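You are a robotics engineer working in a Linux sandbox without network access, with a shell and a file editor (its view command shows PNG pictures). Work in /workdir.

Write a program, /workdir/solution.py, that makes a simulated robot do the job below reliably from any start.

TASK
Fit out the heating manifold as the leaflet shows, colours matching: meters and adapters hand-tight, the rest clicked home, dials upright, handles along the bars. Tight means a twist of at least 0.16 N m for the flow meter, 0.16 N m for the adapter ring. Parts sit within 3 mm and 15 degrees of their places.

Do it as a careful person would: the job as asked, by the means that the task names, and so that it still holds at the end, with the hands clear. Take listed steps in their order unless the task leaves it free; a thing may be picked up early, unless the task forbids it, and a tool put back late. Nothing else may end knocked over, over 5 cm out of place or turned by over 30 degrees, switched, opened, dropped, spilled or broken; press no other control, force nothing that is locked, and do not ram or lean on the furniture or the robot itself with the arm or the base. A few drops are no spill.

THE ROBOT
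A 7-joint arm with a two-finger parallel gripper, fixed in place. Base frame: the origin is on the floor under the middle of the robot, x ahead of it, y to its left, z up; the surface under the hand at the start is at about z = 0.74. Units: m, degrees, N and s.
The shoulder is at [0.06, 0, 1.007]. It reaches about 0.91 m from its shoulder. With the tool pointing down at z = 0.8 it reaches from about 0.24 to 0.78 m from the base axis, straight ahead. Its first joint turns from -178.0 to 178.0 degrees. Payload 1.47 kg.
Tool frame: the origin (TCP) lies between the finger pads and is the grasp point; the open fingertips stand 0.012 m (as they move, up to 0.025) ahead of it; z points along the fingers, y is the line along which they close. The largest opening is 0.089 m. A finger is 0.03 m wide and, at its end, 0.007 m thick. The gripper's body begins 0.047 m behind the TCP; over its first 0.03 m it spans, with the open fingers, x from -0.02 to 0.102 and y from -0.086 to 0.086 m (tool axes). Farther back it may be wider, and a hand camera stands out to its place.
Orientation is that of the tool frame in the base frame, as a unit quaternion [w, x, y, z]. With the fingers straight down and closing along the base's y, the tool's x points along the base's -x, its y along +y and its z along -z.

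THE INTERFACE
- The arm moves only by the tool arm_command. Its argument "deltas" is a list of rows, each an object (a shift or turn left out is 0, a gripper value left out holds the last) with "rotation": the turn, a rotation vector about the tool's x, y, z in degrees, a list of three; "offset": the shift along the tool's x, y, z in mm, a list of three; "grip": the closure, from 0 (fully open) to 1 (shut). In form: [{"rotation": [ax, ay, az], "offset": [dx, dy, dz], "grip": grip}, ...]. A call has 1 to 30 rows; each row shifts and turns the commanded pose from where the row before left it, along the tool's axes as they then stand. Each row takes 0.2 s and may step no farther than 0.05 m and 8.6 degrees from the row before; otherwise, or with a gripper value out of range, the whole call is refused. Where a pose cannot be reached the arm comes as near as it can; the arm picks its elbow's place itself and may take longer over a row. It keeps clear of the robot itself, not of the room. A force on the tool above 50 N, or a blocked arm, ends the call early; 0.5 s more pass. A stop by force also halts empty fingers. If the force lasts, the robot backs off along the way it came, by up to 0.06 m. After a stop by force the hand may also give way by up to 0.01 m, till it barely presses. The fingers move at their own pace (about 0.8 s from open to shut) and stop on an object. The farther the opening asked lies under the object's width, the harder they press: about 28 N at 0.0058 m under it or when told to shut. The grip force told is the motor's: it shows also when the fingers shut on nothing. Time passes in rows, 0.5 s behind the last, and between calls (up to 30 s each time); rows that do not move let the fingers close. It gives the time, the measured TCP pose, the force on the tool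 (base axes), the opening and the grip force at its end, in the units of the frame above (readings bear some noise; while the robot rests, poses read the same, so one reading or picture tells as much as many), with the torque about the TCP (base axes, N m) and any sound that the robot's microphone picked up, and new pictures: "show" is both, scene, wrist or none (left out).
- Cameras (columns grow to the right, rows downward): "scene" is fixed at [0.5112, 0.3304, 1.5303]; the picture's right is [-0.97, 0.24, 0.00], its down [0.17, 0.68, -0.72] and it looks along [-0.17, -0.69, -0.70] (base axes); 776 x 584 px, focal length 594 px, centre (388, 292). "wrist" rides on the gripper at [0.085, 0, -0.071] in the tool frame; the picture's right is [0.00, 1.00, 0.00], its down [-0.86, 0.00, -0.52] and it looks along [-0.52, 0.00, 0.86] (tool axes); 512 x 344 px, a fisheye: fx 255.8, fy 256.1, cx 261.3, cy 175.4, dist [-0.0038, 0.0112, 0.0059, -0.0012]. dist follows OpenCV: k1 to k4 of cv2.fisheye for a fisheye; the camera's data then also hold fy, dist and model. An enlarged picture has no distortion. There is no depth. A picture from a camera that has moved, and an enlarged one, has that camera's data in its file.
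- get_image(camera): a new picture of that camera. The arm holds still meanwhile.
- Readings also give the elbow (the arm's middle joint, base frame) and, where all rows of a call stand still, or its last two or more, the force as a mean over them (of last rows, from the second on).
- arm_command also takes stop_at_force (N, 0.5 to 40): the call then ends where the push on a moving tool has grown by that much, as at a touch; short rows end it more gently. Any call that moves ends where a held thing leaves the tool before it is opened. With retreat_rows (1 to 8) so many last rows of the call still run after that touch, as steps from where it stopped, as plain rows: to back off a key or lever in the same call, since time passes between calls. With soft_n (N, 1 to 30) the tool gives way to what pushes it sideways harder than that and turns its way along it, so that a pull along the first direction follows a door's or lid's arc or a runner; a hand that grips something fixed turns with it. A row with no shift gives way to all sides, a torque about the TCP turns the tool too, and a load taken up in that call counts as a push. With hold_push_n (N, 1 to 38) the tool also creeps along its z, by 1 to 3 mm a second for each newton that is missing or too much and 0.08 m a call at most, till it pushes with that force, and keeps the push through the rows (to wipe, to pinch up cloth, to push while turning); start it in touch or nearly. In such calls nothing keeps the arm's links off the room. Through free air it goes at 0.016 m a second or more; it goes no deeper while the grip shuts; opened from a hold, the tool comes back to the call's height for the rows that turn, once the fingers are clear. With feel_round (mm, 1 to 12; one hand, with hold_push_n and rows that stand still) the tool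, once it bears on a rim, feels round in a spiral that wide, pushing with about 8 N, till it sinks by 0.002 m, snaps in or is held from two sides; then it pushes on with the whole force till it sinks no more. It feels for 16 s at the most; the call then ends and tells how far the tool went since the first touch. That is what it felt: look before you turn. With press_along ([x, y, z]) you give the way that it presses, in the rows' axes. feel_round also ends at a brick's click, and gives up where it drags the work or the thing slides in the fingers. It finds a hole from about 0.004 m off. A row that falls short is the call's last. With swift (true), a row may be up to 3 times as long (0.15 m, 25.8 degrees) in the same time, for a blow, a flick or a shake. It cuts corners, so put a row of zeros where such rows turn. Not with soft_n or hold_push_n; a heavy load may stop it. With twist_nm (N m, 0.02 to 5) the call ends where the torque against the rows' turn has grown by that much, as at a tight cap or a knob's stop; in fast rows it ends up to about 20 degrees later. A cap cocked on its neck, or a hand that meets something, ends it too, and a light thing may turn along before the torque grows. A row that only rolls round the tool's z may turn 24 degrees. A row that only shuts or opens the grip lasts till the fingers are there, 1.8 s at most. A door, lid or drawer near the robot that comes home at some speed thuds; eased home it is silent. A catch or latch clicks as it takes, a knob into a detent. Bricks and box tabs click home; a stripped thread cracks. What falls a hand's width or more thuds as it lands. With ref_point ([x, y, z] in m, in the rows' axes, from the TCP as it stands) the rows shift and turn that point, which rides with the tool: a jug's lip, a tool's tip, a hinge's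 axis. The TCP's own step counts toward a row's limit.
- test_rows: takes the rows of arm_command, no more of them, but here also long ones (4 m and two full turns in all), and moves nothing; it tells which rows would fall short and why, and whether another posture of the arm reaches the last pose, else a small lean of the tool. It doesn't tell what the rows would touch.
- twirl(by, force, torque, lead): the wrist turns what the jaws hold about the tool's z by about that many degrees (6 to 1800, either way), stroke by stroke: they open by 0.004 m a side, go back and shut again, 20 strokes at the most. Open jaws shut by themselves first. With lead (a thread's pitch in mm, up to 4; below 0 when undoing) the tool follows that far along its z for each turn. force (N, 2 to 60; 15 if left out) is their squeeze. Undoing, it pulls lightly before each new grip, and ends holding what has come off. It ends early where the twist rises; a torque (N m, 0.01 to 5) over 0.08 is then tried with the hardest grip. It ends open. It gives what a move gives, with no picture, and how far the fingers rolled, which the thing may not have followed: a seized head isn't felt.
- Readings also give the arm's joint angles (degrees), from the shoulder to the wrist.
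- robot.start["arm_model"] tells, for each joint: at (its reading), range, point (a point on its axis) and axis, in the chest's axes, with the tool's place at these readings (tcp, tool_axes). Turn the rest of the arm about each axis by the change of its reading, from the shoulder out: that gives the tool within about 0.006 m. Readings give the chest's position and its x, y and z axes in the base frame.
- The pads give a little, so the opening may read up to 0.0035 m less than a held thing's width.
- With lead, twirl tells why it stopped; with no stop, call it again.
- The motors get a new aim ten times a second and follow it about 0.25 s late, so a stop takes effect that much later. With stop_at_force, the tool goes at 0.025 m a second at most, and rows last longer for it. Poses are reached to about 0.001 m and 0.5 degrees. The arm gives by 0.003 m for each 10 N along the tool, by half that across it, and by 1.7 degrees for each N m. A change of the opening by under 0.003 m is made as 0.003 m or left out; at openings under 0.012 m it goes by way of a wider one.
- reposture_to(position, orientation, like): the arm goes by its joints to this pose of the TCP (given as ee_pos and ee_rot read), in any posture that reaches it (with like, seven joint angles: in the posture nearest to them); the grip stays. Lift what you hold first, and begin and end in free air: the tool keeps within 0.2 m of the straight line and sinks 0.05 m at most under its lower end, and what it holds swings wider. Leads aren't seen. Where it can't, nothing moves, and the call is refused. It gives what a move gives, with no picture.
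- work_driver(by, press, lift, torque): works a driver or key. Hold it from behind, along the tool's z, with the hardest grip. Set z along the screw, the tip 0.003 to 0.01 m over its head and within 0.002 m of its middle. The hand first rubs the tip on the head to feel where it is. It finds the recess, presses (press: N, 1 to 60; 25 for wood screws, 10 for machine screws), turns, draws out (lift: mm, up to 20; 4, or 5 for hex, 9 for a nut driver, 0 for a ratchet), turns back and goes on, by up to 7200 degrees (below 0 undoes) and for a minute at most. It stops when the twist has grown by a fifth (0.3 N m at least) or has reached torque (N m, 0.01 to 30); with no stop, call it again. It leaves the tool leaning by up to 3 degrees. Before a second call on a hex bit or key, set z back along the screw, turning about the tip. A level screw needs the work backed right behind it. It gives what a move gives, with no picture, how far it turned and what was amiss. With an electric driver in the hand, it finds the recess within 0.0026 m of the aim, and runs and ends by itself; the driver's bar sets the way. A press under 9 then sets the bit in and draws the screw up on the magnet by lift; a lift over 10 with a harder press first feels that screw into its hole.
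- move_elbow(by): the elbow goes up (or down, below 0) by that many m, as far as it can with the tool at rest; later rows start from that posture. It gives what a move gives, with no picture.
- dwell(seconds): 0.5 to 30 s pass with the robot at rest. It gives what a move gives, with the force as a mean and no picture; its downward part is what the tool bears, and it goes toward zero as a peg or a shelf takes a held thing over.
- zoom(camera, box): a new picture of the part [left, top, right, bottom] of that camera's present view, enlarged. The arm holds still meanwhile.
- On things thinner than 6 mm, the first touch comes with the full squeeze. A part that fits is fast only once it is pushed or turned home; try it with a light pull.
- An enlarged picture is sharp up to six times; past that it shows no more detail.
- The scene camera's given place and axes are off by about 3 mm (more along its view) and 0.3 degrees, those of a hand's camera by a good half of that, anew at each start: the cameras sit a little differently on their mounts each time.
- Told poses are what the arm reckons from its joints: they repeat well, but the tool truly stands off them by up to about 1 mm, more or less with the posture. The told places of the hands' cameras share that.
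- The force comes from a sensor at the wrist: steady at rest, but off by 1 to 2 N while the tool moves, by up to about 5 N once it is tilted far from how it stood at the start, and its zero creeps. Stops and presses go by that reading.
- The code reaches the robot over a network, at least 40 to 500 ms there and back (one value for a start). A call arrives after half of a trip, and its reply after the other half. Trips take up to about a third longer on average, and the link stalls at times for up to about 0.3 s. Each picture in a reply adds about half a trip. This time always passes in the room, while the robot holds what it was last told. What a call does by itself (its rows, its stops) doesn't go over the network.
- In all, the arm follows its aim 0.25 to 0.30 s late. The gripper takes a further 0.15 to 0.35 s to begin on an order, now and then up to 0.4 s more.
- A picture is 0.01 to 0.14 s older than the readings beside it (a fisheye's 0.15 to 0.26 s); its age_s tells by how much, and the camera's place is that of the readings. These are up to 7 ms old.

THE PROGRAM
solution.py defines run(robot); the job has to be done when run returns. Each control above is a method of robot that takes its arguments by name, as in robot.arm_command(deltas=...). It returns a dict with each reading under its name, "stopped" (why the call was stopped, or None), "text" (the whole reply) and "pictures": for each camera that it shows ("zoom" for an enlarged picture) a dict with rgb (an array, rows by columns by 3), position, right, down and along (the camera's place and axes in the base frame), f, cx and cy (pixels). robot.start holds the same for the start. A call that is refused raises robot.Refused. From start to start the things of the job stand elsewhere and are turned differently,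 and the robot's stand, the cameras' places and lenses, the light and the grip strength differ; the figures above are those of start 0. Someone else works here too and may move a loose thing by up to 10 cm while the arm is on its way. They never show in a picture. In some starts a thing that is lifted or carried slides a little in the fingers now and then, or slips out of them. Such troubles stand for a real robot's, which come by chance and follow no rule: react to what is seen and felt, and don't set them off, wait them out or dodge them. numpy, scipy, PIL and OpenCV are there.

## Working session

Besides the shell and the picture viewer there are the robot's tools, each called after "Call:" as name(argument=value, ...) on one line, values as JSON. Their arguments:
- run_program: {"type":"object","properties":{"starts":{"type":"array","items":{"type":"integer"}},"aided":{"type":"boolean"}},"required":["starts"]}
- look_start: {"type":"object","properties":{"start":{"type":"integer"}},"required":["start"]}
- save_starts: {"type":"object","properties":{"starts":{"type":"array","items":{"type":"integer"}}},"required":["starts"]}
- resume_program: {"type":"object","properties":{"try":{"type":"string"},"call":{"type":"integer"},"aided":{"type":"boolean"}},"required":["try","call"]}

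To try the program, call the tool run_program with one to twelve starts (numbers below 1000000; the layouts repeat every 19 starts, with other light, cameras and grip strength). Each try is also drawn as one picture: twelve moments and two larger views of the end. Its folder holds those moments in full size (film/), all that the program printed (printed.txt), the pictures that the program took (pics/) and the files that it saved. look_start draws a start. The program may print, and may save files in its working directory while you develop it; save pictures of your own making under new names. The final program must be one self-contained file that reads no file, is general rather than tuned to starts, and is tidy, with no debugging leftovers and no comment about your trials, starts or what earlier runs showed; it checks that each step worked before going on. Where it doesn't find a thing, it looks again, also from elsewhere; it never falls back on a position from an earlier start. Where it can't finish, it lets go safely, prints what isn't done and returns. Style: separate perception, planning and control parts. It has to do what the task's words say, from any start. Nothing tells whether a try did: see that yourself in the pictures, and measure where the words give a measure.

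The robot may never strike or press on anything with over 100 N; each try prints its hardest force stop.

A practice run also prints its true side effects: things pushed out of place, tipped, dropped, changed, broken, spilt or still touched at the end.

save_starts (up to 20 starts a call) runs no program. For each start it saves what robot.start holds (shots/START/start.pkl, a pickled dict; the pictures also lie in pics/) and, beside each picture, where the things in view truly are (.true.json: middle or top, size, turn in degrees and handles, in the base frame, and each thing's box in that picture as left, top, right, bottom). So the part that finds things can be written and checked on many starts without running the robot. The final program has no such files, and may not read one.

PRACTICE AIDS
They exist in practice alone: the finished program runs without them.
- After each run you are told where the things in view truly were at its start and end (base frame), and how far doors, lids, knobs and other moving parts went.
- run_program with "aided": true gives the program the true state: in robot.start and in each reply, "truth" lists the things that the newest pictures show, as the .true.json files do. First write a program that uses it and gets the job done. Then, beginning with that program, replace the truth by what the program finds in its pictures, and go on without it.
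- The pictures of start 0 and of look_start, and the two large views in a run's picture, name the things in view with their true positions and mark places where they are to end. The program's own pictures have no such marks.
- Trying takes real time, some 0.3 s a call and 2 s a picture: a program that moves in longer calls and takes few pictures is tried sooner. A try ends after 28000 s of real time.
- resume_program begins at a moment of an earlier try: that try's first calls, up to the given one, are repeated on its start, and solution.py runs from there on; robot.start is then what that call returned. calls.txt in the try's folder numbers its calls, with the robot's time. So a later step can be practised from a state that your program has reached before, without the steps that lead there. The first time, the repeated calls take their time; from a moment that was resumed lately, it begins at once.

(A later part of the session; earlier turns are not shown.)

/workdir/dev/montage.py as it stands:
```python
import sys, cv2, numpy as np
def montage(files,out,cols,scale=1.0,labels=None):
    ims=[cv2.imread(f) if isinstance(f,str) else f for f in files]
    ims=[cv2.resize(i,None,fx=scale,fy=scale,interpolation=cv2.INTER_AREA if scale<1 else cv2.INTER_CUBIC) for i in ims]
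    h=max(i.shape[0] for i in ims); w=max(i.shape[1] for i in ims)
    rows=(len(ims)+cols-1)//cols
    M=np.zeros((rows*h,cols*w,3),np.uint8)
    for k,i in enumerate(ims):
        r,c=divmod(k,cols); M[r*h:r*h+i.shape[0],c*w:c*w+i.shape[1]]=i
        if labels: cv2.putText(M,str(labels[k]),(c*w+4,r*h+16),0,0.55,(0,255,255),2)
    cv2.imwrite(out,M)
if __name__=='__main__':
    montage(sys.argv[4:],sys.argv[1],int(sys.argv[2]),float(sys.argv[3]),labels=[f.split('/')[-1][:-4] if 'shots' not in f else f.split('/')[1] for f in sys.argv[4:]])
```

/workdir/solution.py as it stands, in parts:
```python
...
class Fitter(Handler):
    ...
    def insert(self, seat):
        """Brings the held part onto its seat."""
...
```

View /workdir/runs/025_start104/film.png

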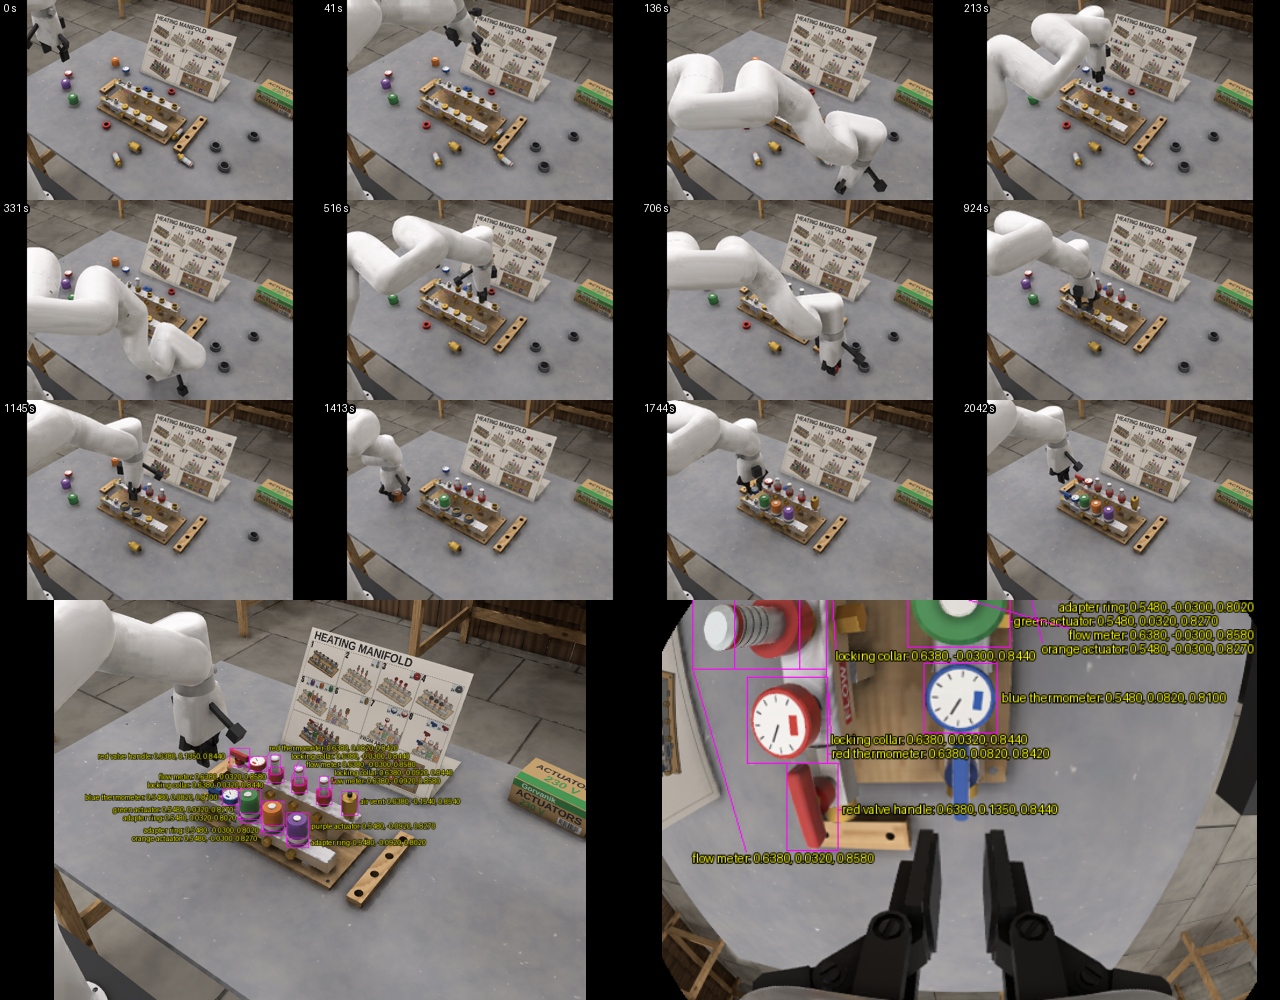

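Call:
run_program(starts=[112,113,114,115,116,117,118,119,120,121,122,126])

```text
start 112: the program ran to its end; ended at 2108 s after 978 calls; force stops 0; side effects: none; picture: runs/026_start112/film.png
truly, at the start (base frame, m): flow meter middle [0.389, 0.102, 0.752], turned -137.0 degrees; locking collar middle [0.586, -0.129, 0.748], turned 129.0 degrees; adapter ring middle [0.489, -0.244, 0.749], turned -136.0 degrees; green actuator middle [0.57, 0.629, 0.765], turned -66.0 degrees; flow meter middle [0.487, 0.025, 0.756], turned -149.0 degrees; locking collar middle [0.383, -0.048, 0.748], turned -22.0 degrees; adapter ring middle [0.707, -0.2, 0.749], turned -179.0 degrees; orange actuator middle [0.76, 0.249, 0.765], turned 105.0 degrees; flow meter middle [0.306, -0.012, 0.752], turned 168.0 degrees; locking collar middle [0.725, 0.023, 0.748], turned -116.0 degrees; adapter ring middle [0.747, -0.112, 0.749], turned -117.0 degrees; purple actuator middle [0.587, 0.486, 0.765], turned -6.0 degrees; air vent middle [0.747, 0.186, 0.756], turned -6.0 degrees; red thermometer middle [0.488, 0.13, 0.756], turned 95.0 degrees; red valve handle middle [0.446, 0.205, 0.749], turned -47.0 degrees; blue thermometer middle [0.479, 0.491, 0.756], turned -118.0 degrees
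truly, at the end (base frame, m): adapter ring middle [0.548, 0.108, 0.802], turned 108.0 degrees; green actuator middle [0.548, 0.232, 0.827], turned -169.0 degrees; flow meter middle [0.638, 0.232, 0.858], turned 44.0 degrees; orange actuator middle [0.548, 0.17, 0.827], turned 114.0 degrees; locking collar middle [0.638, 0.232, 0.844], turned -151.0 degrees; adapter ring middle [0.548, 0.232, 0.802], turned 48.0 degrees; purple actuator middle [0.548, 0.108, 0.827], turned 0.0 degrees; red thermometer middle [0.638, 0.282, 0.842], turned -89.0 degrees; red valve handle middle [0.638, 0.335, 0.844], turned -90.0 degrees; blue thermometer middle [0.548, 0.282, 0.81], turned -91.0 degrees; blue valve handle middle [0.548, 0.335, 0.812], turned 91.0 degrees; manifold leaflet middle [0.942, 0.128, 0.873], turned -97.0 degrees
air vent on the flow bar at 124 mm: the air vent does not lie between the fingers as expected; trying again
All parts are fitted.

start 113: the program ran to its end; ended at 1727 s after 937 calls; force stops 0; side effects: none; picture: runs/026_start113/film.png
truly, at the start (base frame, m): flow meter middle [0.659, -0.257, 0.752], turned 174.0 degrees; locking collar middle [0.542, -0.289, 0.748], turned 41.0 degrees; adapter ring middle [0.587, -0.374, 0.749], turned -76.0 degrees; green actuator middle [0.468, 0.417, 0.765], turned -155.0 degrees; flow meter middle [0.739, 0.121, 0.752], turned -151.0 degrees; locking collar middle [0.731, -0.116, 0.748], turned -33.0 degrees; adapter ring middle [0.406, -0.121, 0.749], turned -128.0 degrees; orange actuator middle [0.443, 0.186, 0.765], turned 36.0 degrees; flow meter middle [0.747, 0.014, 0.752], turned 11.0 degrees; locking collar middle [0.687, -0.344, 0.748], turned 25.0 degrees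; adapter ring middle [0.733, -0.274, 0.749], turned 26.0 degrees; purple actuator middle [0.423, 0.309, 0.765], turned 127.0 degrees; air vent middle [0.829, -0.31, 0.756], turned -9.0 degrees; red thermometer middle [0.673, 0.332, 0.756], turned -168.0 degrees; red valve handle middle [0.796, 0.399, 0.749], turned 61.0 degrees; blue thermometer middle [0.452, 0.089, 0.756], turned 60.0 degrees
truly, at the end (base frame, m): flow meter middle [0.638, -0.042, 0.858], turned 110.0 degrees; locking collar middle [0.638, 0.02, 0.844], turned 51.0 degrees; adapter ring middle [0.548, -0.042, 0.802], turned 99.0 degrees; green actuator middle [0.548, 0.082, 0.827], turned 151.0 degrees; flow meter middle [0.638, 0.082, 0.858], turned -43.0 degrees; locking collar middle [0.638, 0.082, 0.844], turned -42.0 degrees; adapter ring middle [0.548, 0.082, 0.802], turned 36.0 degrees; orange actuator middle [0.548, 0.02, 0.827], turned 1.0 degrees; flow meter middle [0.638, 0.02, 0.858], turned 80.0 degrees; locking collar middle [0.638, -0.042, 0.844], turned 6.0 degrees; adapter ring middle [0.548, 0.02, 0.802], turned -22.0 degrees; purple actuator middle [0.548, -0.042, 0.827], turned 57.0 degrees; air vent middle [0.638, -0.104, 0.854], turned 48.0 degrees; red thermometer middle [0.638, 0.132, 0.842], turned -90.0 degrees; red valve handle middle [0.638, 0.185, 0.844], turned 90.0 degrees; blue thermometer middle [0.548, 0.132, 0.81], turned -90.0 degrees
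adapter ring on the return bar at -62 mm: the adapter ring has slid in the fingers; trying again
adapter ring on the return bar at 62 mm: stopped in row 11: the held thing left the tool; trying again
All parts are fitted.

start 114: the program ran to its end; ended at 1984 s after 953 calls; force stops 0; side effects: none; picture: runs/026_start114/film.png
truly, at the start (base frame, m): flow meter middle [0.195, -0.77, 0.752], turned 109.0 degrees; locking collar middle [0.281, -0.749, 0.748], turned 11.0 degrees; adapter ring middle [0.215, -0.391, 0.749], turned 58.0 degrees; green actuator middle [0.635, -0.408, 0.765], turned -110.0 degrees; flow meter middle [0.486, -0.498, 0.757], turned -14.0 degrees; locking collar middle [0.235, -0.713, 0.748], turned 142.0 degrees; adapter ring middle [0.091, -0.542, 0.749], turned -93.0 degrees; orange actuator middle [0.463, -0.037, 0.765], turned 33.0 degrees; flow meter middle [0.236, -0.529, 0.752], turned 43.0 degrees; locking collar middle [0.152, -0.425, 0.748], turned -159.0 degrees; adapter ring middle [0.048, -0.686, 0.749], turned 25.0 degrees; purple actuator middle [0.688, -0.23, 0.765], turned -58.0 degrees; air vent middle [0.567, -0.453, 0.756], turned -2.0 degrees; red thermometer middle [0.591, -0.081, 0.756], turned -60.0 degrees; red valve handle middle [0.432, -0.259, 0.749], turned -159.0 degrees; blue thermometer middle [0.738, -0.163, 0.756], turned -171.0 degrees
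truly, at the end (base frame, m): flow meter middle [0.386, -0.516, 0.858], turned -108.0 degrees; locking collar middle [0.43, -0.472, 0.844], turned 106.0 degrees; adapter ring middle [0.41, -0.365, 0.802], turned -63.0 degrees; green actuator middle [0.41, -0.365, 0.827], turned 170.0 degrees; flow meter middle [0.474, -0.429, 0.858], turned -148.0 degrees; locking collar middle [0.474, -0.429, 0.844], turned -178.0 degrees; adapter ring middle [0.366, -0.409, 0.802], turned 136.0 degrees; orange actuator middle [0.366, -0.409, 0.827], turned 18.0 degrees; locking collar middle [0.386, -0.516, 0.844], turned -105.0 degrees; adapter ring middle [0.322, -0.453, 0.802], turned 9.0 degrees; purple actuator middle [0.322, -0.453, 0.827], turned -103.0 degrees; air vent middle [0.342, -0.56, 0.854], turned 30.0 degrees; red thermometer middle [0.509, -0.393, 0.842], turned -134.0 degrees; red valve handle middle [0.547, -0.356, 0.844], turned -136.0 degrees; blue thermometer middle [0.445, -0.329, 0.81], turned -135.0 degrees; blue valve handle middle [0.483, -0.292, 0.812], turned 45.0 degrees
adapter ring on the return bar at 62 mm: stopped in row 13: the held thing left the tool; trying again
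All parts are fitted.

start 115: the program ran to its end; ended at 1868 s after 927 calls; force stops 0; side effects: none; picture: runs/026_start115/film.png
truly, at the start (base frame, m): flow meter middle [0.444, -0.11, 0.752], turned 94.0 degrees; locking collar middle [0.743, -0.343, 0.748], turned 62.0 degrees; adapter ring middle [0.592, -0.508, 0.749], turned -122.0 degrees; green actuator middle [0.456, 0.036, 0.765], turned -58.0 degrees; flow meter middle [0.479, -0.502, 0.752], turned -177.0 degrees; locking collar middle [0.79, -0.409, 0.748], turned -137.0 degrees; adapter ring middle [0.735, -0.124, 0.749], turned -157.0 degrees; orange actuator middle [0.523, 0.274, 0.765], turned 25.0 degrees; flow meter middle [0.485, -0.224, 0.752], turned -156.0 degrees; locking collar middle [0.357, -0.361, 0.748], turned 161.0 degrees; adapter ring middle [0.355, -0.155, 0.749], turned -179.0 degrees; purple actuator middle [0.417, 0.268, 0.765], turned -90.0 degrees; air vent middle [0.765, -0.301, 0.756], turned -60.0 degrees; red thermometer middle [0.762, 0.151, 0.756], turned 133.0 degrees; red valve handle middle [0.458, 0.438, 0.749], turned 119.0 degrees; blue thermometer middle [0.692, 0.299, 0.756], turned 125.0 degrees
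truly, at the end (base frame, m): flow meter middle [0.638, 0.032, 0.858], turned 128.0 degrees; locking collar middle [0.638, 0.032, 0.844], turned 38.0 degrees; green actuator middle [0.548, 0.032, 0.827], turned -48.0 degrees; locking collar middle [0.638, -0.03, 0.844], turned -67.0 degrees; orange actuator middle [0.548, -0.03, 0.827], turned -50.0 degrees; flow meter middle [0.638, -0.03, 0.858], turned 6.0 degrees; adapter ring middle [0.548, -0.03, 0.802], turned 100.0 degrees; red thermometer middle [0.638, 0.082, 0.842], turned -91.0 degrees; red valve handle middle [0.638, 0.135, 0.844], turned 90.0 degrees; blue thermometer middle [0.548, 0.082, 0.81], turned -89.0 degrees; blue valve handle middle [0.548, 0.135, 0.812], turned -90.0 degrees; manifold leaflet middle [0.928, -0.005, 0.873], turned -96.0 degrees
All parts are fitted.

start 116: the program ran to its end; ended at 1989 s after 1022 calls; force stops 0; side effects: none; picture: runs/026_start116/film.png
truly, at the start (base frame, m): flow meter middle [0.492, -0.197, 0.752], turned -159.0 degrees; locking collar middle [0.684, -0.264, 0.748], turned 126.0 degrees; adapter ring middle [0.759, -0.083, 0.749], turned -166.0 degrees; green actuator middle [0.575, 0.427, 0.765], turned -95.0 degrees; flow meter middle [0.387, -0.275, 0.752], turned 28.0 degrees; locking collar middle [0.771, -0.149, 0.748], turned 155.0 degrees; adapter ring middle [0.772, -0.248, 0.749], turned 177.0 degrees; orange actuator middle [0.38, 0.197, 0.765], turned -139.0 degrees; flow meter middle [0.592, -0.162, 0.752], turned -127.0 degrees; locking collar middle [0.407, -0.079, 0.748], turned -13.0 degrees; adapter ring middle [0.535, -0.403, 0.749], turned -46.0 degrees; purple actuator middle [0.564,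 0.318, 0.765], turned 117.0 degrees; air vent middle [0.713, -0.001, 0.756], turned 37.0 degrees; red thermometer middle [0.444, 0.055, 0.756], turned 78.0 degrees; red valve handle middle [0.731, 0.151, 0.749], turned 69.0 degrees; blue thermometer middle [0.496, 0.321, 0.756], turned 69.0 degrees
truly, at the end (base frame, m): flow meter middle [0.638, 0.082, 0.858], turned -60.0 degrees; locking collar middle [0.638, -0.042, 0.844], turned 101.0 degrees; adapter ring middle [0.548, 0.082, 0.802], turned -69.0 degrees; green actuator middle [0.548, 0.082, 0.827], turned -161.0 degrees; flow meter middle [0.638, 0.02, 0.858], turned -31.0 degrees; locking collar middle [0.638, 0.082, 0.844], turned 120.0 degrees; adapter ring middle [0.548, 0.02, 0.802], turned 110.0 degrees; orange actuator middle [0.548, 0.02, 0.827], turned 141.0 degrees; flow meter middle [0.638, -0.042, 0.858], turned -175.0 degrees; locking collar middle [0.638, 0.02, 0.844], turned 41.0 degrees; adapter ring middle [0.548, -0.042, 0.802], turned 11.0 degrees; purple actuator middle [0.548, -0.042, 0.827], turned 92.0 degrees; air vent middle [0.638, -0.104, 0.854], turned 62.0 degrees; red thermometer middle [0.638, 0.132, 0.842], turned -89.0 degrees; red valve handle middle [0.638, 0.185, 0.844], turned 90.0 degrees; blue thermometer middle [0.548, 0.132, 0.81], turned -90.0 degrees
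flow meter on the flow bar at -62 mm: stopped in row 11: the held thing left the tool; trying again
green actuator on the return bar at -62 mm: stopped in row 20: the held thing left the tool; trying again
red handle on the flow bar at -165 mm: stopped in row 7: the held thing left the tool; trying again
All parts are fitted.

start 117: the program ran to its end; ended at 1841 s after 954 calls; force stops 0; side effects: none; picture: runs/026_start117/film.png
truly, at the start (base frame, m): flow meter middle [0.606, -0.321, 0.752], turned 172.0 degrees; locking collar middle [0.477, -0.16, 0.748], turned 4.0 degrees; adapter ring middle [0.476, -0.075, 0.749], turned 15.0 degrees; green actuator middle [0.583, 0.35, 0.765], turned -45.0 degrees; flow meter middle [0.532, 0.073, 0.752], turned -175.0 degrees; locking collar middle [0.776, -0.121, 0.748], turned 121.0 degrees; adapter ring middle [0.713, -0.289, 0.749], turned 133.0 degrees; orange actuator middle [0.41, 0.25, 0.765], turned -43.0 degrees; flow meter middle [0.784, -0.329, 0.752], turned -94.0 degrees; locking collar middle [0.752, -0.046, 0.748], turned -163.0 degrees; adapter ring middle [0.67, -0.418, 0.749], turned -151.0 degrees; purple actuator middle [0.784, 0.322, 0.765], turned 100.0 degrees; air vent middle [0.408, -0.163, 0.756], turned 15.0 degrees; red thermometer middle [0.741, 0.238, 0.756], turned -4.0 degrees; red valve handle middle [0.434, 0.46, 0.749], turned 124.0 degrees; blue thermometer middle [0.742, 0.445, 0.756], turned -152.0 degrees
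truly, at the end (base frame, m): flow meter middle [0.688, 0.02, 0.858], turned 89.0 degrees; locking collar middle [0.688, -0.042, 0.844], turned -24.0 degrees; adapter ring middle [0.598, 0.082, 0.802], turned 134.0 degrees; green actuator middle [0.598, 0.082, 0.827], turned -65.0 degrees; flow meter middle [0.688, 0.082, 0.858], turned -67.0 degrees; locking collar middle [0.688, 0.02, 0.844], turned 127.0 degrees; adapter ring middle [0.598, 0.02, 0.802], turned -19.0 degrees; orange actuator middle [0.598, 0.02, 0.827], turned -78.0 degrees; flow meter middle [0.688, -0.042, 0.858], turned 58.0 degrees; locking collar middle [0.688, 0.082, 0.844], turned 132.0 degrees; adapter ring middle [0.598, -0.042, 0.802], turned -110.0 degrees; purple actuator middle [0.598, -0.042, 0.827], turned 156.0 degrees; air vent middle [0.688, -0.104, 0.854], turned -164.0 degrees; red thermometer middle [0.688, 0.132, 0.842], turned -89.0 degrees; red valve handle middle [0.688, 0.185, 0.844], turned -90.0 degrees; blue thermometer middle [0.598, 0.132, 0.81], turned -92.0 degrees
All parts are fitted.

start 118: the program ran to its end; ended at 2001 s after 962 calls; force stops 0; side effects: none; picture: runs/026_start118/film.png
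truly, at the start (base frame, m): flow meter middle [0.702, -0.479, 0.752], turned 30.0 degrees; locking collar middle [0.468, -0.203, 0.748], turned -95.0 degrees; adapter ring middle [0.658, -0.39, 0.749], turned 82.0 degrees; green actuator middle [0.62, 0.309, 0.765], turned 140.0 degrees; flow meter middle [0.764, -0.273, 0.752], turned 98.0 degrees; locking collar middle [0.696, -0.152, 0.748], turned -102.0 degrees; adapter ring middle [0.42, -0.436, 0.749], turned -154.0 degrees; orange actuator middle [0.352, 0.154, 0.765], turned 119.0 degrees; flow meter middle [0.756, -0.013, 0.752], turned -51.0 degrees; locking collar middle [0.756, -0.103, 0.748], turned 118.0 degrees; adapter ring middle [0.536, -0.433, 0.749], turned 153.0 degrees; purple actuator middle [0.805, 0.229, 0.765], turned 133.0 degrees; air vent middle [0.569, -0.341, 0.756], turned 109.0 degrees; red thermometer middle [0.682, -0.078, 0.756], turned -49.0 degrees; red valve handle middle [0.708, 0.096, 0.749], turned -150.0 degrees; blue thermometer middle [0.664, 0.389, 0.756], turned 118.0 degrees
truly, at the end (base frame, m): flow meter middle [0.638, -0.092, 0.858], turned 68.0 degrees; locking collar middle [0.638, -0.092, 0.844], turned -42.0 degrees; adapter ring middle [0.548, -0.03, 0.802], turned 57.0 degrees; green actuator middle [0.548, 0.032, 0.827], turned 104.0 degrees; flow meter middle [0.638, -0.03, 0.858], turned 74.0 degrees; locking collar middle [0.638, -0.03, 0.844], turned -106.0 degrees; adapter ring middle [0.548, -0.092, 0.802], turned -96.0 degrees; orange actuator middle [0.548, -0.03, 0.827], turned 89.0 degrees; flow meter middle [0.638, 0.032, 0.858], turned 173.0 degrees; locking collar middle [0.638, 0.032, 0.844], turned 84.0 degrees; adapter ring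 middle [0.548, 0.032, 0.802], turned -18.0 degrees; purple actuator middle [0.548, -0.092, 0.827], turned 53.0 degrees; air vent middle [0.638, -0.154, 0.854], turned -70.0 degrees; red thermometer middle [0.638, 0.082, 0.842], turned -90.0 degrees; red valve handle middle [0.638, 0.135, 0.844], turned 90.0 degrees; blue thermometer middle [0.548, 0.082, 0.81], turned -90.0 degrees
adapter ring on the return bar at -62 mm: the adapter ring does not lie between the fingers as expected; trying again
All parts are fitted.

start 119: the program ran to its end; ended at 2195 s after 973 calls; force stops 0; side effects: none; picture: runs/026_start119/film.png
truly, at the start (base frame, m): flow meter middle [0.723, -0.336, 0.752], turned 2.0 degrees; locking collar middle [0.502, -0.242, 0.748], turned 49.0 degrees; adapter ring middle [0.71, -0.057, 0.749], turned 120.0 degrees; green actuator middle [0.805, 0.335, 0.765], turned -119.0 degrees; flow meter middle [0.748, 0.103, 0.752], turned -129.0 degrees; locking collar middle [0.43, 0.059, 0.748], turned 23.0 degrees; adapter ring middle [0.692, -0.224, 0.749], turned -29.0 degrees; orange actuator middle [0.604, 0.419, 0.765], turned 174.0 degrees; flow meter middle [0.524, -0.309, 0.752], turned -174.0 degrees; locking collar middle [0.776, 0.02, 0.748], turned -141.0 degrees; adapter ring middle [0.326, -0.207, 0.749], turned -106.0 degrees; purple actuator middle [0.344, 0.426, 0.765], turned -118.0 degrees; air vent middle [0.419, -0.041, 0.756], turned -123.0 degrees; red thermometer middle [0.421, 0.349, 0.756], turned 9.0 degrees; red valve handle middle [0.708, 0.361, 0.749], turned 155.0 degrees; blue thermometer middle [0.387, 0.225, 0.756], turned 160.0 degrees
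truly, at the end (base frame, m): adapter ring middle [0.548, 0.132, 0.802], turned -67.0 degrees; green actuator middle [0.548, 0.132, 0.827], turned -140.0 degrees; flow meter middle [0.638, 0.132, 0.858], turned 21.0 degrees; locking collar middle [0.638, 0.07, 0.844], turned 47.0 degrees; adapter ring middle [0.548, 0.07, 0.802], turned 24.0 degrees; orange actuator middle [0.548, 0.07, 0.827], turned -161.0 degrees; flow meter middle [0.638, 0.07, 0.858], turned -125.0 degrees; locking collar middle [0.638, 0.132, 0.844], turned -150.0 degrees; adapter ring middle [0.548, 0.008, 0.802], turned -133.0 degrees; purple actuator middle [0.548, 0.008, 0.827], turned 177.0 degrees; air vent middle [0.638, -0.054, 0.854], turned -76.0 degrees; red thermometer middle [0.638, 0.182, 0.842], turned -90.0 degrees; red valve handle middle [0.638, 0.235, 0.844], turned -90.0 degrees; blue thermometer middle [0.548, 0.182, 0.81], turned -90.0 degrees; blue valve handle middle [0.548, 0.235, 0.812], turned -90.0 degrees; manifold leaflet middle [0.941, 0.027, 0.873], turned -89.0 degrees
flow meter on the flow bar at 0 mm: stopped in row 13: the held thing left the tool; trying again
flow meter on the flow bar at 62 mm: the flow meter slipped out of the fingers; trying again
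blue handle on the return bar at -165 mm: stopped in row 5: the held thing left the tool; trying again
blue handle on the return bar at -165 mm: the blue handle does not lie between the fingers as expected; trying again
All parts are fitted.

start 120: the program ran to its end; ended at 1583 s after 837 calls; force stops 0; side effects: none; picture: runs/026_start120/film.png
truly, at the start (base frame, m): flow meter middle [0.467, -0.028, 0.752], turned -86.0 degrees; locking collar middle [0.464, -0.223, 0.748], turned -127.0 degrees; adapter ring middle [0.483, -0.449, 0.749], turned -128.0 degrees; green actuator middle [0.735, 0.002, 0.765], turned -143.0 degrees; flow meter middle [0.614, -0.434, 0.752], turned -115.0 degrees; locking collar middle [0.637, -0.505, 0.748], turned 10.0 degrees; adapter ring middle [0.519, -0.547, 0.749], turned 165.0 degrees; orange actuator middle [0.486, 0.202, 0.765], turned -39.0 degrees; flow meter middle [0.744, -0.505, 0.752], turned 120.0 degrees; locking collar middle [0.714, -0.197, 0.748], turned 103.0 degrees; adapter ring middle [0.814, -0.434, 0.749], turned 39.0 degrees; purple actuator middle [0.651, 0.249, 0.765], turned 152.0 degrees; air vent middle [0.375, -0.304, 0.756], turned -172.0 degrees; red thermometer middle [0.444, -0.101, 0.756], turned -89.0 degrees; red valve handle middle [0.58, 0.289, 0.749], turned 175.0 degrees; blue thermometer middle [0.453, 0.088, 0.756], turned -78.0 degrees
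truly, at the end (base frame, m): flow meter middle [0.638, -0.068, 0.858], turned -52.0 degrees; locking collar middle [0.638, -0.13, 0.844], turned -80.0 degrees; adapter ring middle [0.548, -0.068, 0.802], turned 9.0 degrees; green actuator middle [0.548, -0.068, 0.827], turned -157.0 degrees; flow meter middle [0.638, -0.13, 0.858], turned 63.0 degrees; locking collar middle [0.638, -0.192, 0.844], turned 66.0 degrees; adapter ring middle [0.548, -0.192, 0.802], turned -47.0 degrees; orange actuator middle [0.548, -0.13, 0.827], turned -105.0 degrees; flow meter middle [0.638, -0.192, 0.858], turned 103.0 degrees; locking collar middle [0.638, -0.068, 0.844], turned 81.0 degrees; adapter ring middle [0.548, -0.13, 0.802], turned 2.0 degrees; purple actuator middle [0.548, -0.192, 0.827], turned 82.0 degrees; air vent middle [0.638, -0.254, 0.854], turned -139.0 degrees; red thermometer middle [0.638, -0.018, 0.842], turned -91.0 degrees; red valve handle middle [0.638, 0.035, 0.844], turned -90.0 degrees; blue thermometer middle [0.548, -0.018, 0.81], turned -89.0 degrees
All parts are fitted.

start 121: the program ran to its end; ended at 1766 s after 874 calls; force stops 0; side effects: none; picture: runs/026_start121/film.png
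truly, at the start (base frame, m): flow meter middle [0.734, 0.031, 0.752], turned -10.0 degrees; locking collar middle [0.507, -0.389, 0.748], turned -150.0 degrees; adapter ring middle [0.665, -0.344, 0.749], turned 135.0 degrees; green actuator middle [0.834, 0.26, 0.765], turned 144.0 degrees; flow meter middle [0.733, -0.178, 0.752], turned -75.0 degrees; locking collar middle [0.764, -0.31, 0.748], turned -54.0 degrees; adapter ring middle [0.449, -0.474, 0.749], turned 69.0 degrees; orange actuator middle [0.621, 0.411, 0.765], turned 78.0 degrees; flow meter middle [0.751, -0.441, 0.752], turned 97.0 degrees; locking collar middle [0.764, -0.067, 0.748], turned 24.0 degrees; adapter ring middle [0.575, -0.362, 0.749], turned -175.0 degrees; purple actuator middle [0.406, 0.379, 0.765], turned -32.0 degrees; air vent middle [0.421, -0.012, 0.756], turned -88.0 degrees; red thermometer middle [0.685, 0.312, 0.756], turned 32.0 degrees; red valve handle middle [0.75, 0.277, 0.749], turned -110.0 degrees; blue thermometer middle [0.47, 0.268, 0.756], turned 136.0 degrees
truly, at the end (base frame, m): flow meter middle [0.638, 0.032, 0.858], turned -159.0 degrees; locking collar middle [0.638, -0.092, 0.844], turned -171.0 degrees; adapter ring middle [0.548, 0.032, 0.802], turned 16.0 degrees; green actuator middle [0.548, 0.032, 0.827], turned 114.0 degrees; flow meter middle [0.638, -0.03, 0.858], turned 147.0 degrees; locking collar middle [0.638, -0.03, 0.844], turned 26.0 degrees; adapter ring middle [0.548, -0.092, 0.802], turned 136.0 degrees; orange actuator middle [0.548, -0.03, 0.827], turned 87.0 degrees; flow meter middle [0.638, -0.092, 0.858], turned 10.0 degrees; locking collar middle [0.638, 0.032, 0.844], turned -8.0 degrees; adapter ring middle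 [0.548, -0.03, 0.802], turned 80.0 degrees; purple actuator middle [0.548, -0.092, 0.827], turned -106.0 degrees; air vent middle [0.638, -0.154, 0.854], turned -83.0 degrees; red thermometer middle [0.638, 0.082, 0.842], turned -90.0 degrees; red valve handle middle [0.638, 0.135, 0.844], turned -90.0 degrees; blue thermometer middle [0.548, 0.082, 0.81], turned -89.0 degrees
All parts are fitted.

start 122: the program ran to its end; ended at 2462 s after 1036 calls; force stops 0; side effects: none; picture: runs/026_start122/film.png
truly, at the start (base frame, m): flow meter middle [0.637, -0.277, 0.752], turned -46.0 degrees; locking collar middle [0.501, -0.326, 0.748], turned 20.0 degrees; adapter ring middle [0.39, -0.004, 0.749], turned -84.0 degrees; green actuator middle [0.448, 0.222, 0.765], turned 47.0 degrees; flow meter middle [0.469, -0.242, 0.752], turned -22.0 degrees; locking collar middle [0.817, -0.339, 0.748], turned -137.0 degrees; adapter ring middle [0.339, -0.265, 0.749], turned -123.0 degrees; orange actuator middle [0.701, 0.443, 0.765], turned 7.0 degrees; flow meter middle [0.742, -0.254, 0.752], turned -54.0 degrees; locking collar middle [0.721, 0.059, 0.748], turned -115.0 degrees; adapter ring middle [0.633, -0.393, 0.749], turned 83.0 degrees; purple actuator middle [0.714, 0.14, 0.765], turned 164.0 degrees; air vent middle [0.698, -0.045, 0.758], turned -14.0 degrees; red thermometer middle [0.434, 0.42, 0.756], turned -36.0 degrees; red valve handle middle [0.537, 0.344, 0.749], turned 79.0 degrees; blue thermometer middle [0.508, 0.569, 0.756], turned 113.0 degrees
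truly, at the end (base frame, m): locking collar middle [0.638, 0.07, 0.844], turned 64.0 degrees; adapter ring middle [0.548, 0.132, 0.802], turned 131.0 degrees; green actuator middle [0.548, 0.132, 0.827], turned 2.0 degrees; adapter ring middle [0.548, 0.07, 0.802], turned -39.0 degrees; orange actuator middle [0.548, 0.07, 0.827], turned -77.0 degrees; flow meter middle [0.638, 0.132, 0.858], turned -79.0 degrees; locking collar middle [0.638, 0.132, 0.844], turned -129.0 degrees; adapter ring middle [0.548, 0.008, 0.802], turned -29.0 degrees; purple actuator middle [0.548, 0.008, 0.827], turned 134.0 degrees; red thermometer middle [0.638, 0.182, 0.842], turned -90.0 degrees; red valve handle middle [0.638, 0.235, 0.844], turned -90.0 degrees; blue thermometer middle [0.548, 0.182, 0.81], turned -90.0 degrees; blue valve handle middle [0.548, 0.235, 0.812], turned 90.0 degrees; manifold leaflet middle [0.902, -0.001, 0.873], turned -93.0 degrees
flow meter on the flow bar at -62 mm: the flow meter slipped out of the fingers; trying again
flow meter on the flow bar at 0 mm: the flow meter is not where it was; trying again
locking collar on the flow bar at 0 mm: stopped in row 5: the held thing left the tool; trying again
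red handle on the flow bar at -165 mm: stopped in row 5: the held thing left the tool; trying again
blue handle on the return bar at -165 mm: stopped in row 5: the held thing left the tool; trying again
All parts are fitted.

start 126: the program ran to its end; ended at 1969 s after 990 calls; force stops 0; side effects: none; picture: runs/026_start126/film.png
truly, at the start (base frame, m): flow meter middle [0.603, -0.252, 0.752], turned -149.0 degrees; locking collar middle [0.47, 0.047, 0.748], turned -115.0 degrees; adapter ring middle [0.444, -0.047, 0.749], turned -121.0 degrees; green actuator middle [0.403, 0.492, 0.765], turned 56.0 degrees; flow meter middle [0.34, -0.202, 0.752], turned -134.0 degrees; locking collar middle [0.749, -0.184, 0.748], turned -33.0 degrees; adapter ring middle [0.545, -0.239, 0.749], turned 158.0 degrees; orange actuator middle [0.774, 0.178, 0.765], turned 77.0 degrees; flow meter middle [0.694, -0.05, 0.752], turned 9.0 degrees; locking collar middle [0.532, -0.112, 0.748], turned 133.0 degrees; adapter ring middle [0.78, -0.341, 0.749], turned -102.0 degrees; purple actuator middle [0.472, 0.343, 0.765], turned 82.0 degrees; air vent middle [0.766, -0.235, 0.756], turned -1.0 degrees; red thermometer middle [0.617, 0.448, 0.756], turned -72.0 degrees; red valve handle middle [0.417, 0.149, 0.749], turned 110.0 degrees; blue thermometer middle [0.68, 0.077, 0.756], turned 77.0 degrees
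truly, at the end (base frame, m): flow meter middle [0.638, 0.07, 0.858], turned -16.0 degrees; locking collar middle [0.638, 0.07, 0.844], turned -143.0 degrees; adapter ring middle [0.548, 0.132, 0.802], turned 62.0 degrees; green actuator middle [0.548, 0.132, 0.827], turned 27.0 degrees; locking collar middle [0.638, 0.132, 0.844], turned -124.0 degrees; adapter ring middle [0.548, 0.07, 0.802], turned -130.0 degrees; orange actuator middle [0.548, 0.07, 0.827], turned 12.0 degrees; flow meter middle [0.638, 0.132, 0.858], turned 136.0 degrees; adapter ring middle [0.548, 0.008, 0.802], turned -160.0 degrees; purple actuator middle [0.548, 0.008, 0.827], turned 22.0 degrees; red thermometer middle [0.638, 0.182, 0.842], turned -89.0 degrees; red valve handle middle [0.638, 0.235, 0.844], turned -90.0 degrees; blue thermometer middle [0.548, 0.182, 0.81], turned -91.0 degrees; blue valve handle middle [0.548, 0.235, 0.812], turned -90.0 degrees; manifold leaflet middle [0.941, 0.084, 0.873], turned -98.0 degrees
flow meter on the flow bar at -62 mm: the flow meter slipped out of the fingers; trying again
All parts are fitted.
```

```bash
cd /workdir; md5sum solution.py runs/026_start112/solution.py; rm -rf src_v8; cp -r src src_v8; ls runs/026_start112/film; python3 - <<'EOF'
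import cv2,glob,sys
sys.path.insert(0,'dev')
from montage import montage
ds=sorted(glob.glob('runs/026_start*'))
ims=[]
for d in ds:
    im=cv2.imread(sorted(glob.glob(d+'/film/*.png'))[-1]); print(d,im.shape)
    ims.append(im)
montage(ims,'view/m.png',4,0.5,labels=[d[-3:] for d in ds])
EOF
```

```text
bc42e64ac59c370119bef2a544c70d63  solution.py
bc42e64ac59c370119bef2a544c70d63  runs/026_start112/solution.py
00_0s.png
01_49s.png
02_129s.png
03_214s.png
04_334s.png
05_518s.png
06_719s.png
07_984s.png
08_1210s.png
09_1490s.png
10_1740s.png
11_2108s.png
runs/026_start112 (400, 640, 3)
runs/026_start113 (400, 640, 3)
runs/026_start114 (400, 640, 3)
runs/026_start115 (400, 640, 3)
runs/026_start116 (400, 640, 3)
runs/026_start117 (400, 640, 3)
runs/026_start118 (400, 640, 3)
runs/026_start119 (400, 640, 3)
runs/026_start120 (400, 640, 3)
runs/026_start121 (400, 640, 3)
runs/026_start122 (400, 640, 3)
runs/026_start126 (400, 640, 3)
```

View /workdir/view/m.png

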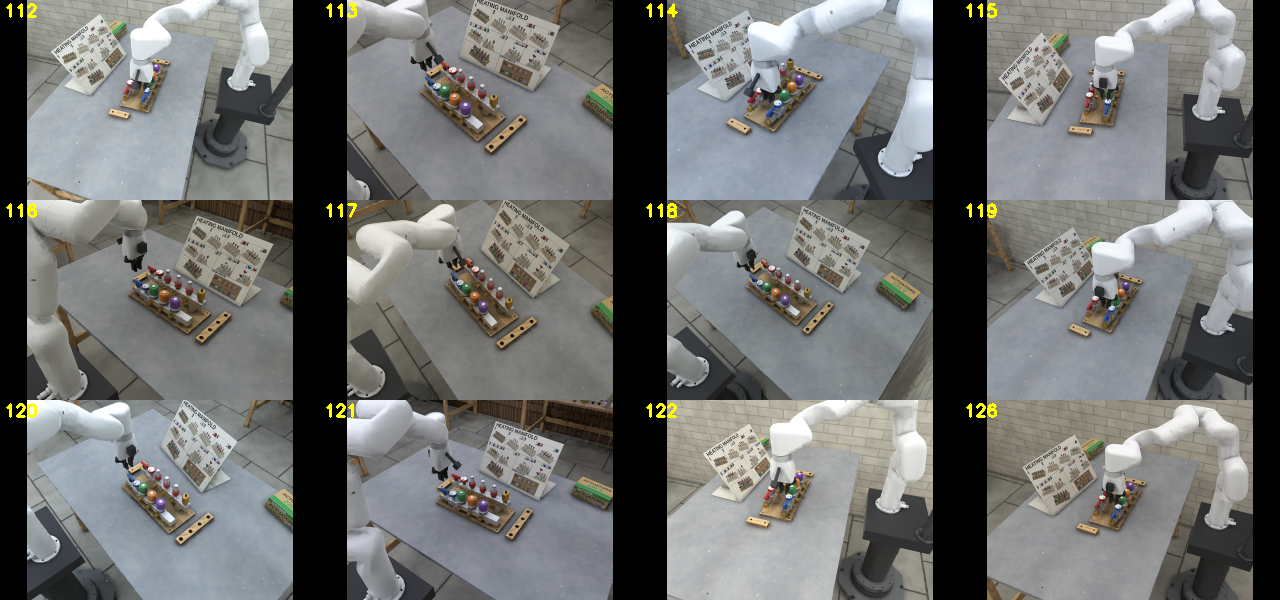

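```bash
cd /workdir; python3 - <<'EOF'
import cv2,glob,sys
sys.path.insert(0,'dev')
from montage import montage
ds=sorted(glob.glob('runs/026_start*'))
ims=[cv2.imread(d+'/film.png')[600:,660:1260] for d in ds]
montage(ims,'view/m.png',3,0.75,labels=[d[-3:] for d in ds])
ims=[];lab=[]
for s in (112,114,115,119,122,126):
    for f in sorted(glob.glob(f'runs/026_start{s}/film/*.png'))[-3:-1]:
        im=cv2.imread(f); ims.append(im[40:300,160:480]); lab.append(f'{s} '+f.split('_')[-1][:-4])
montage(ims,'view/m2.png',4,1.1,labels=lab)
EOF
```

```text
(no output)
```

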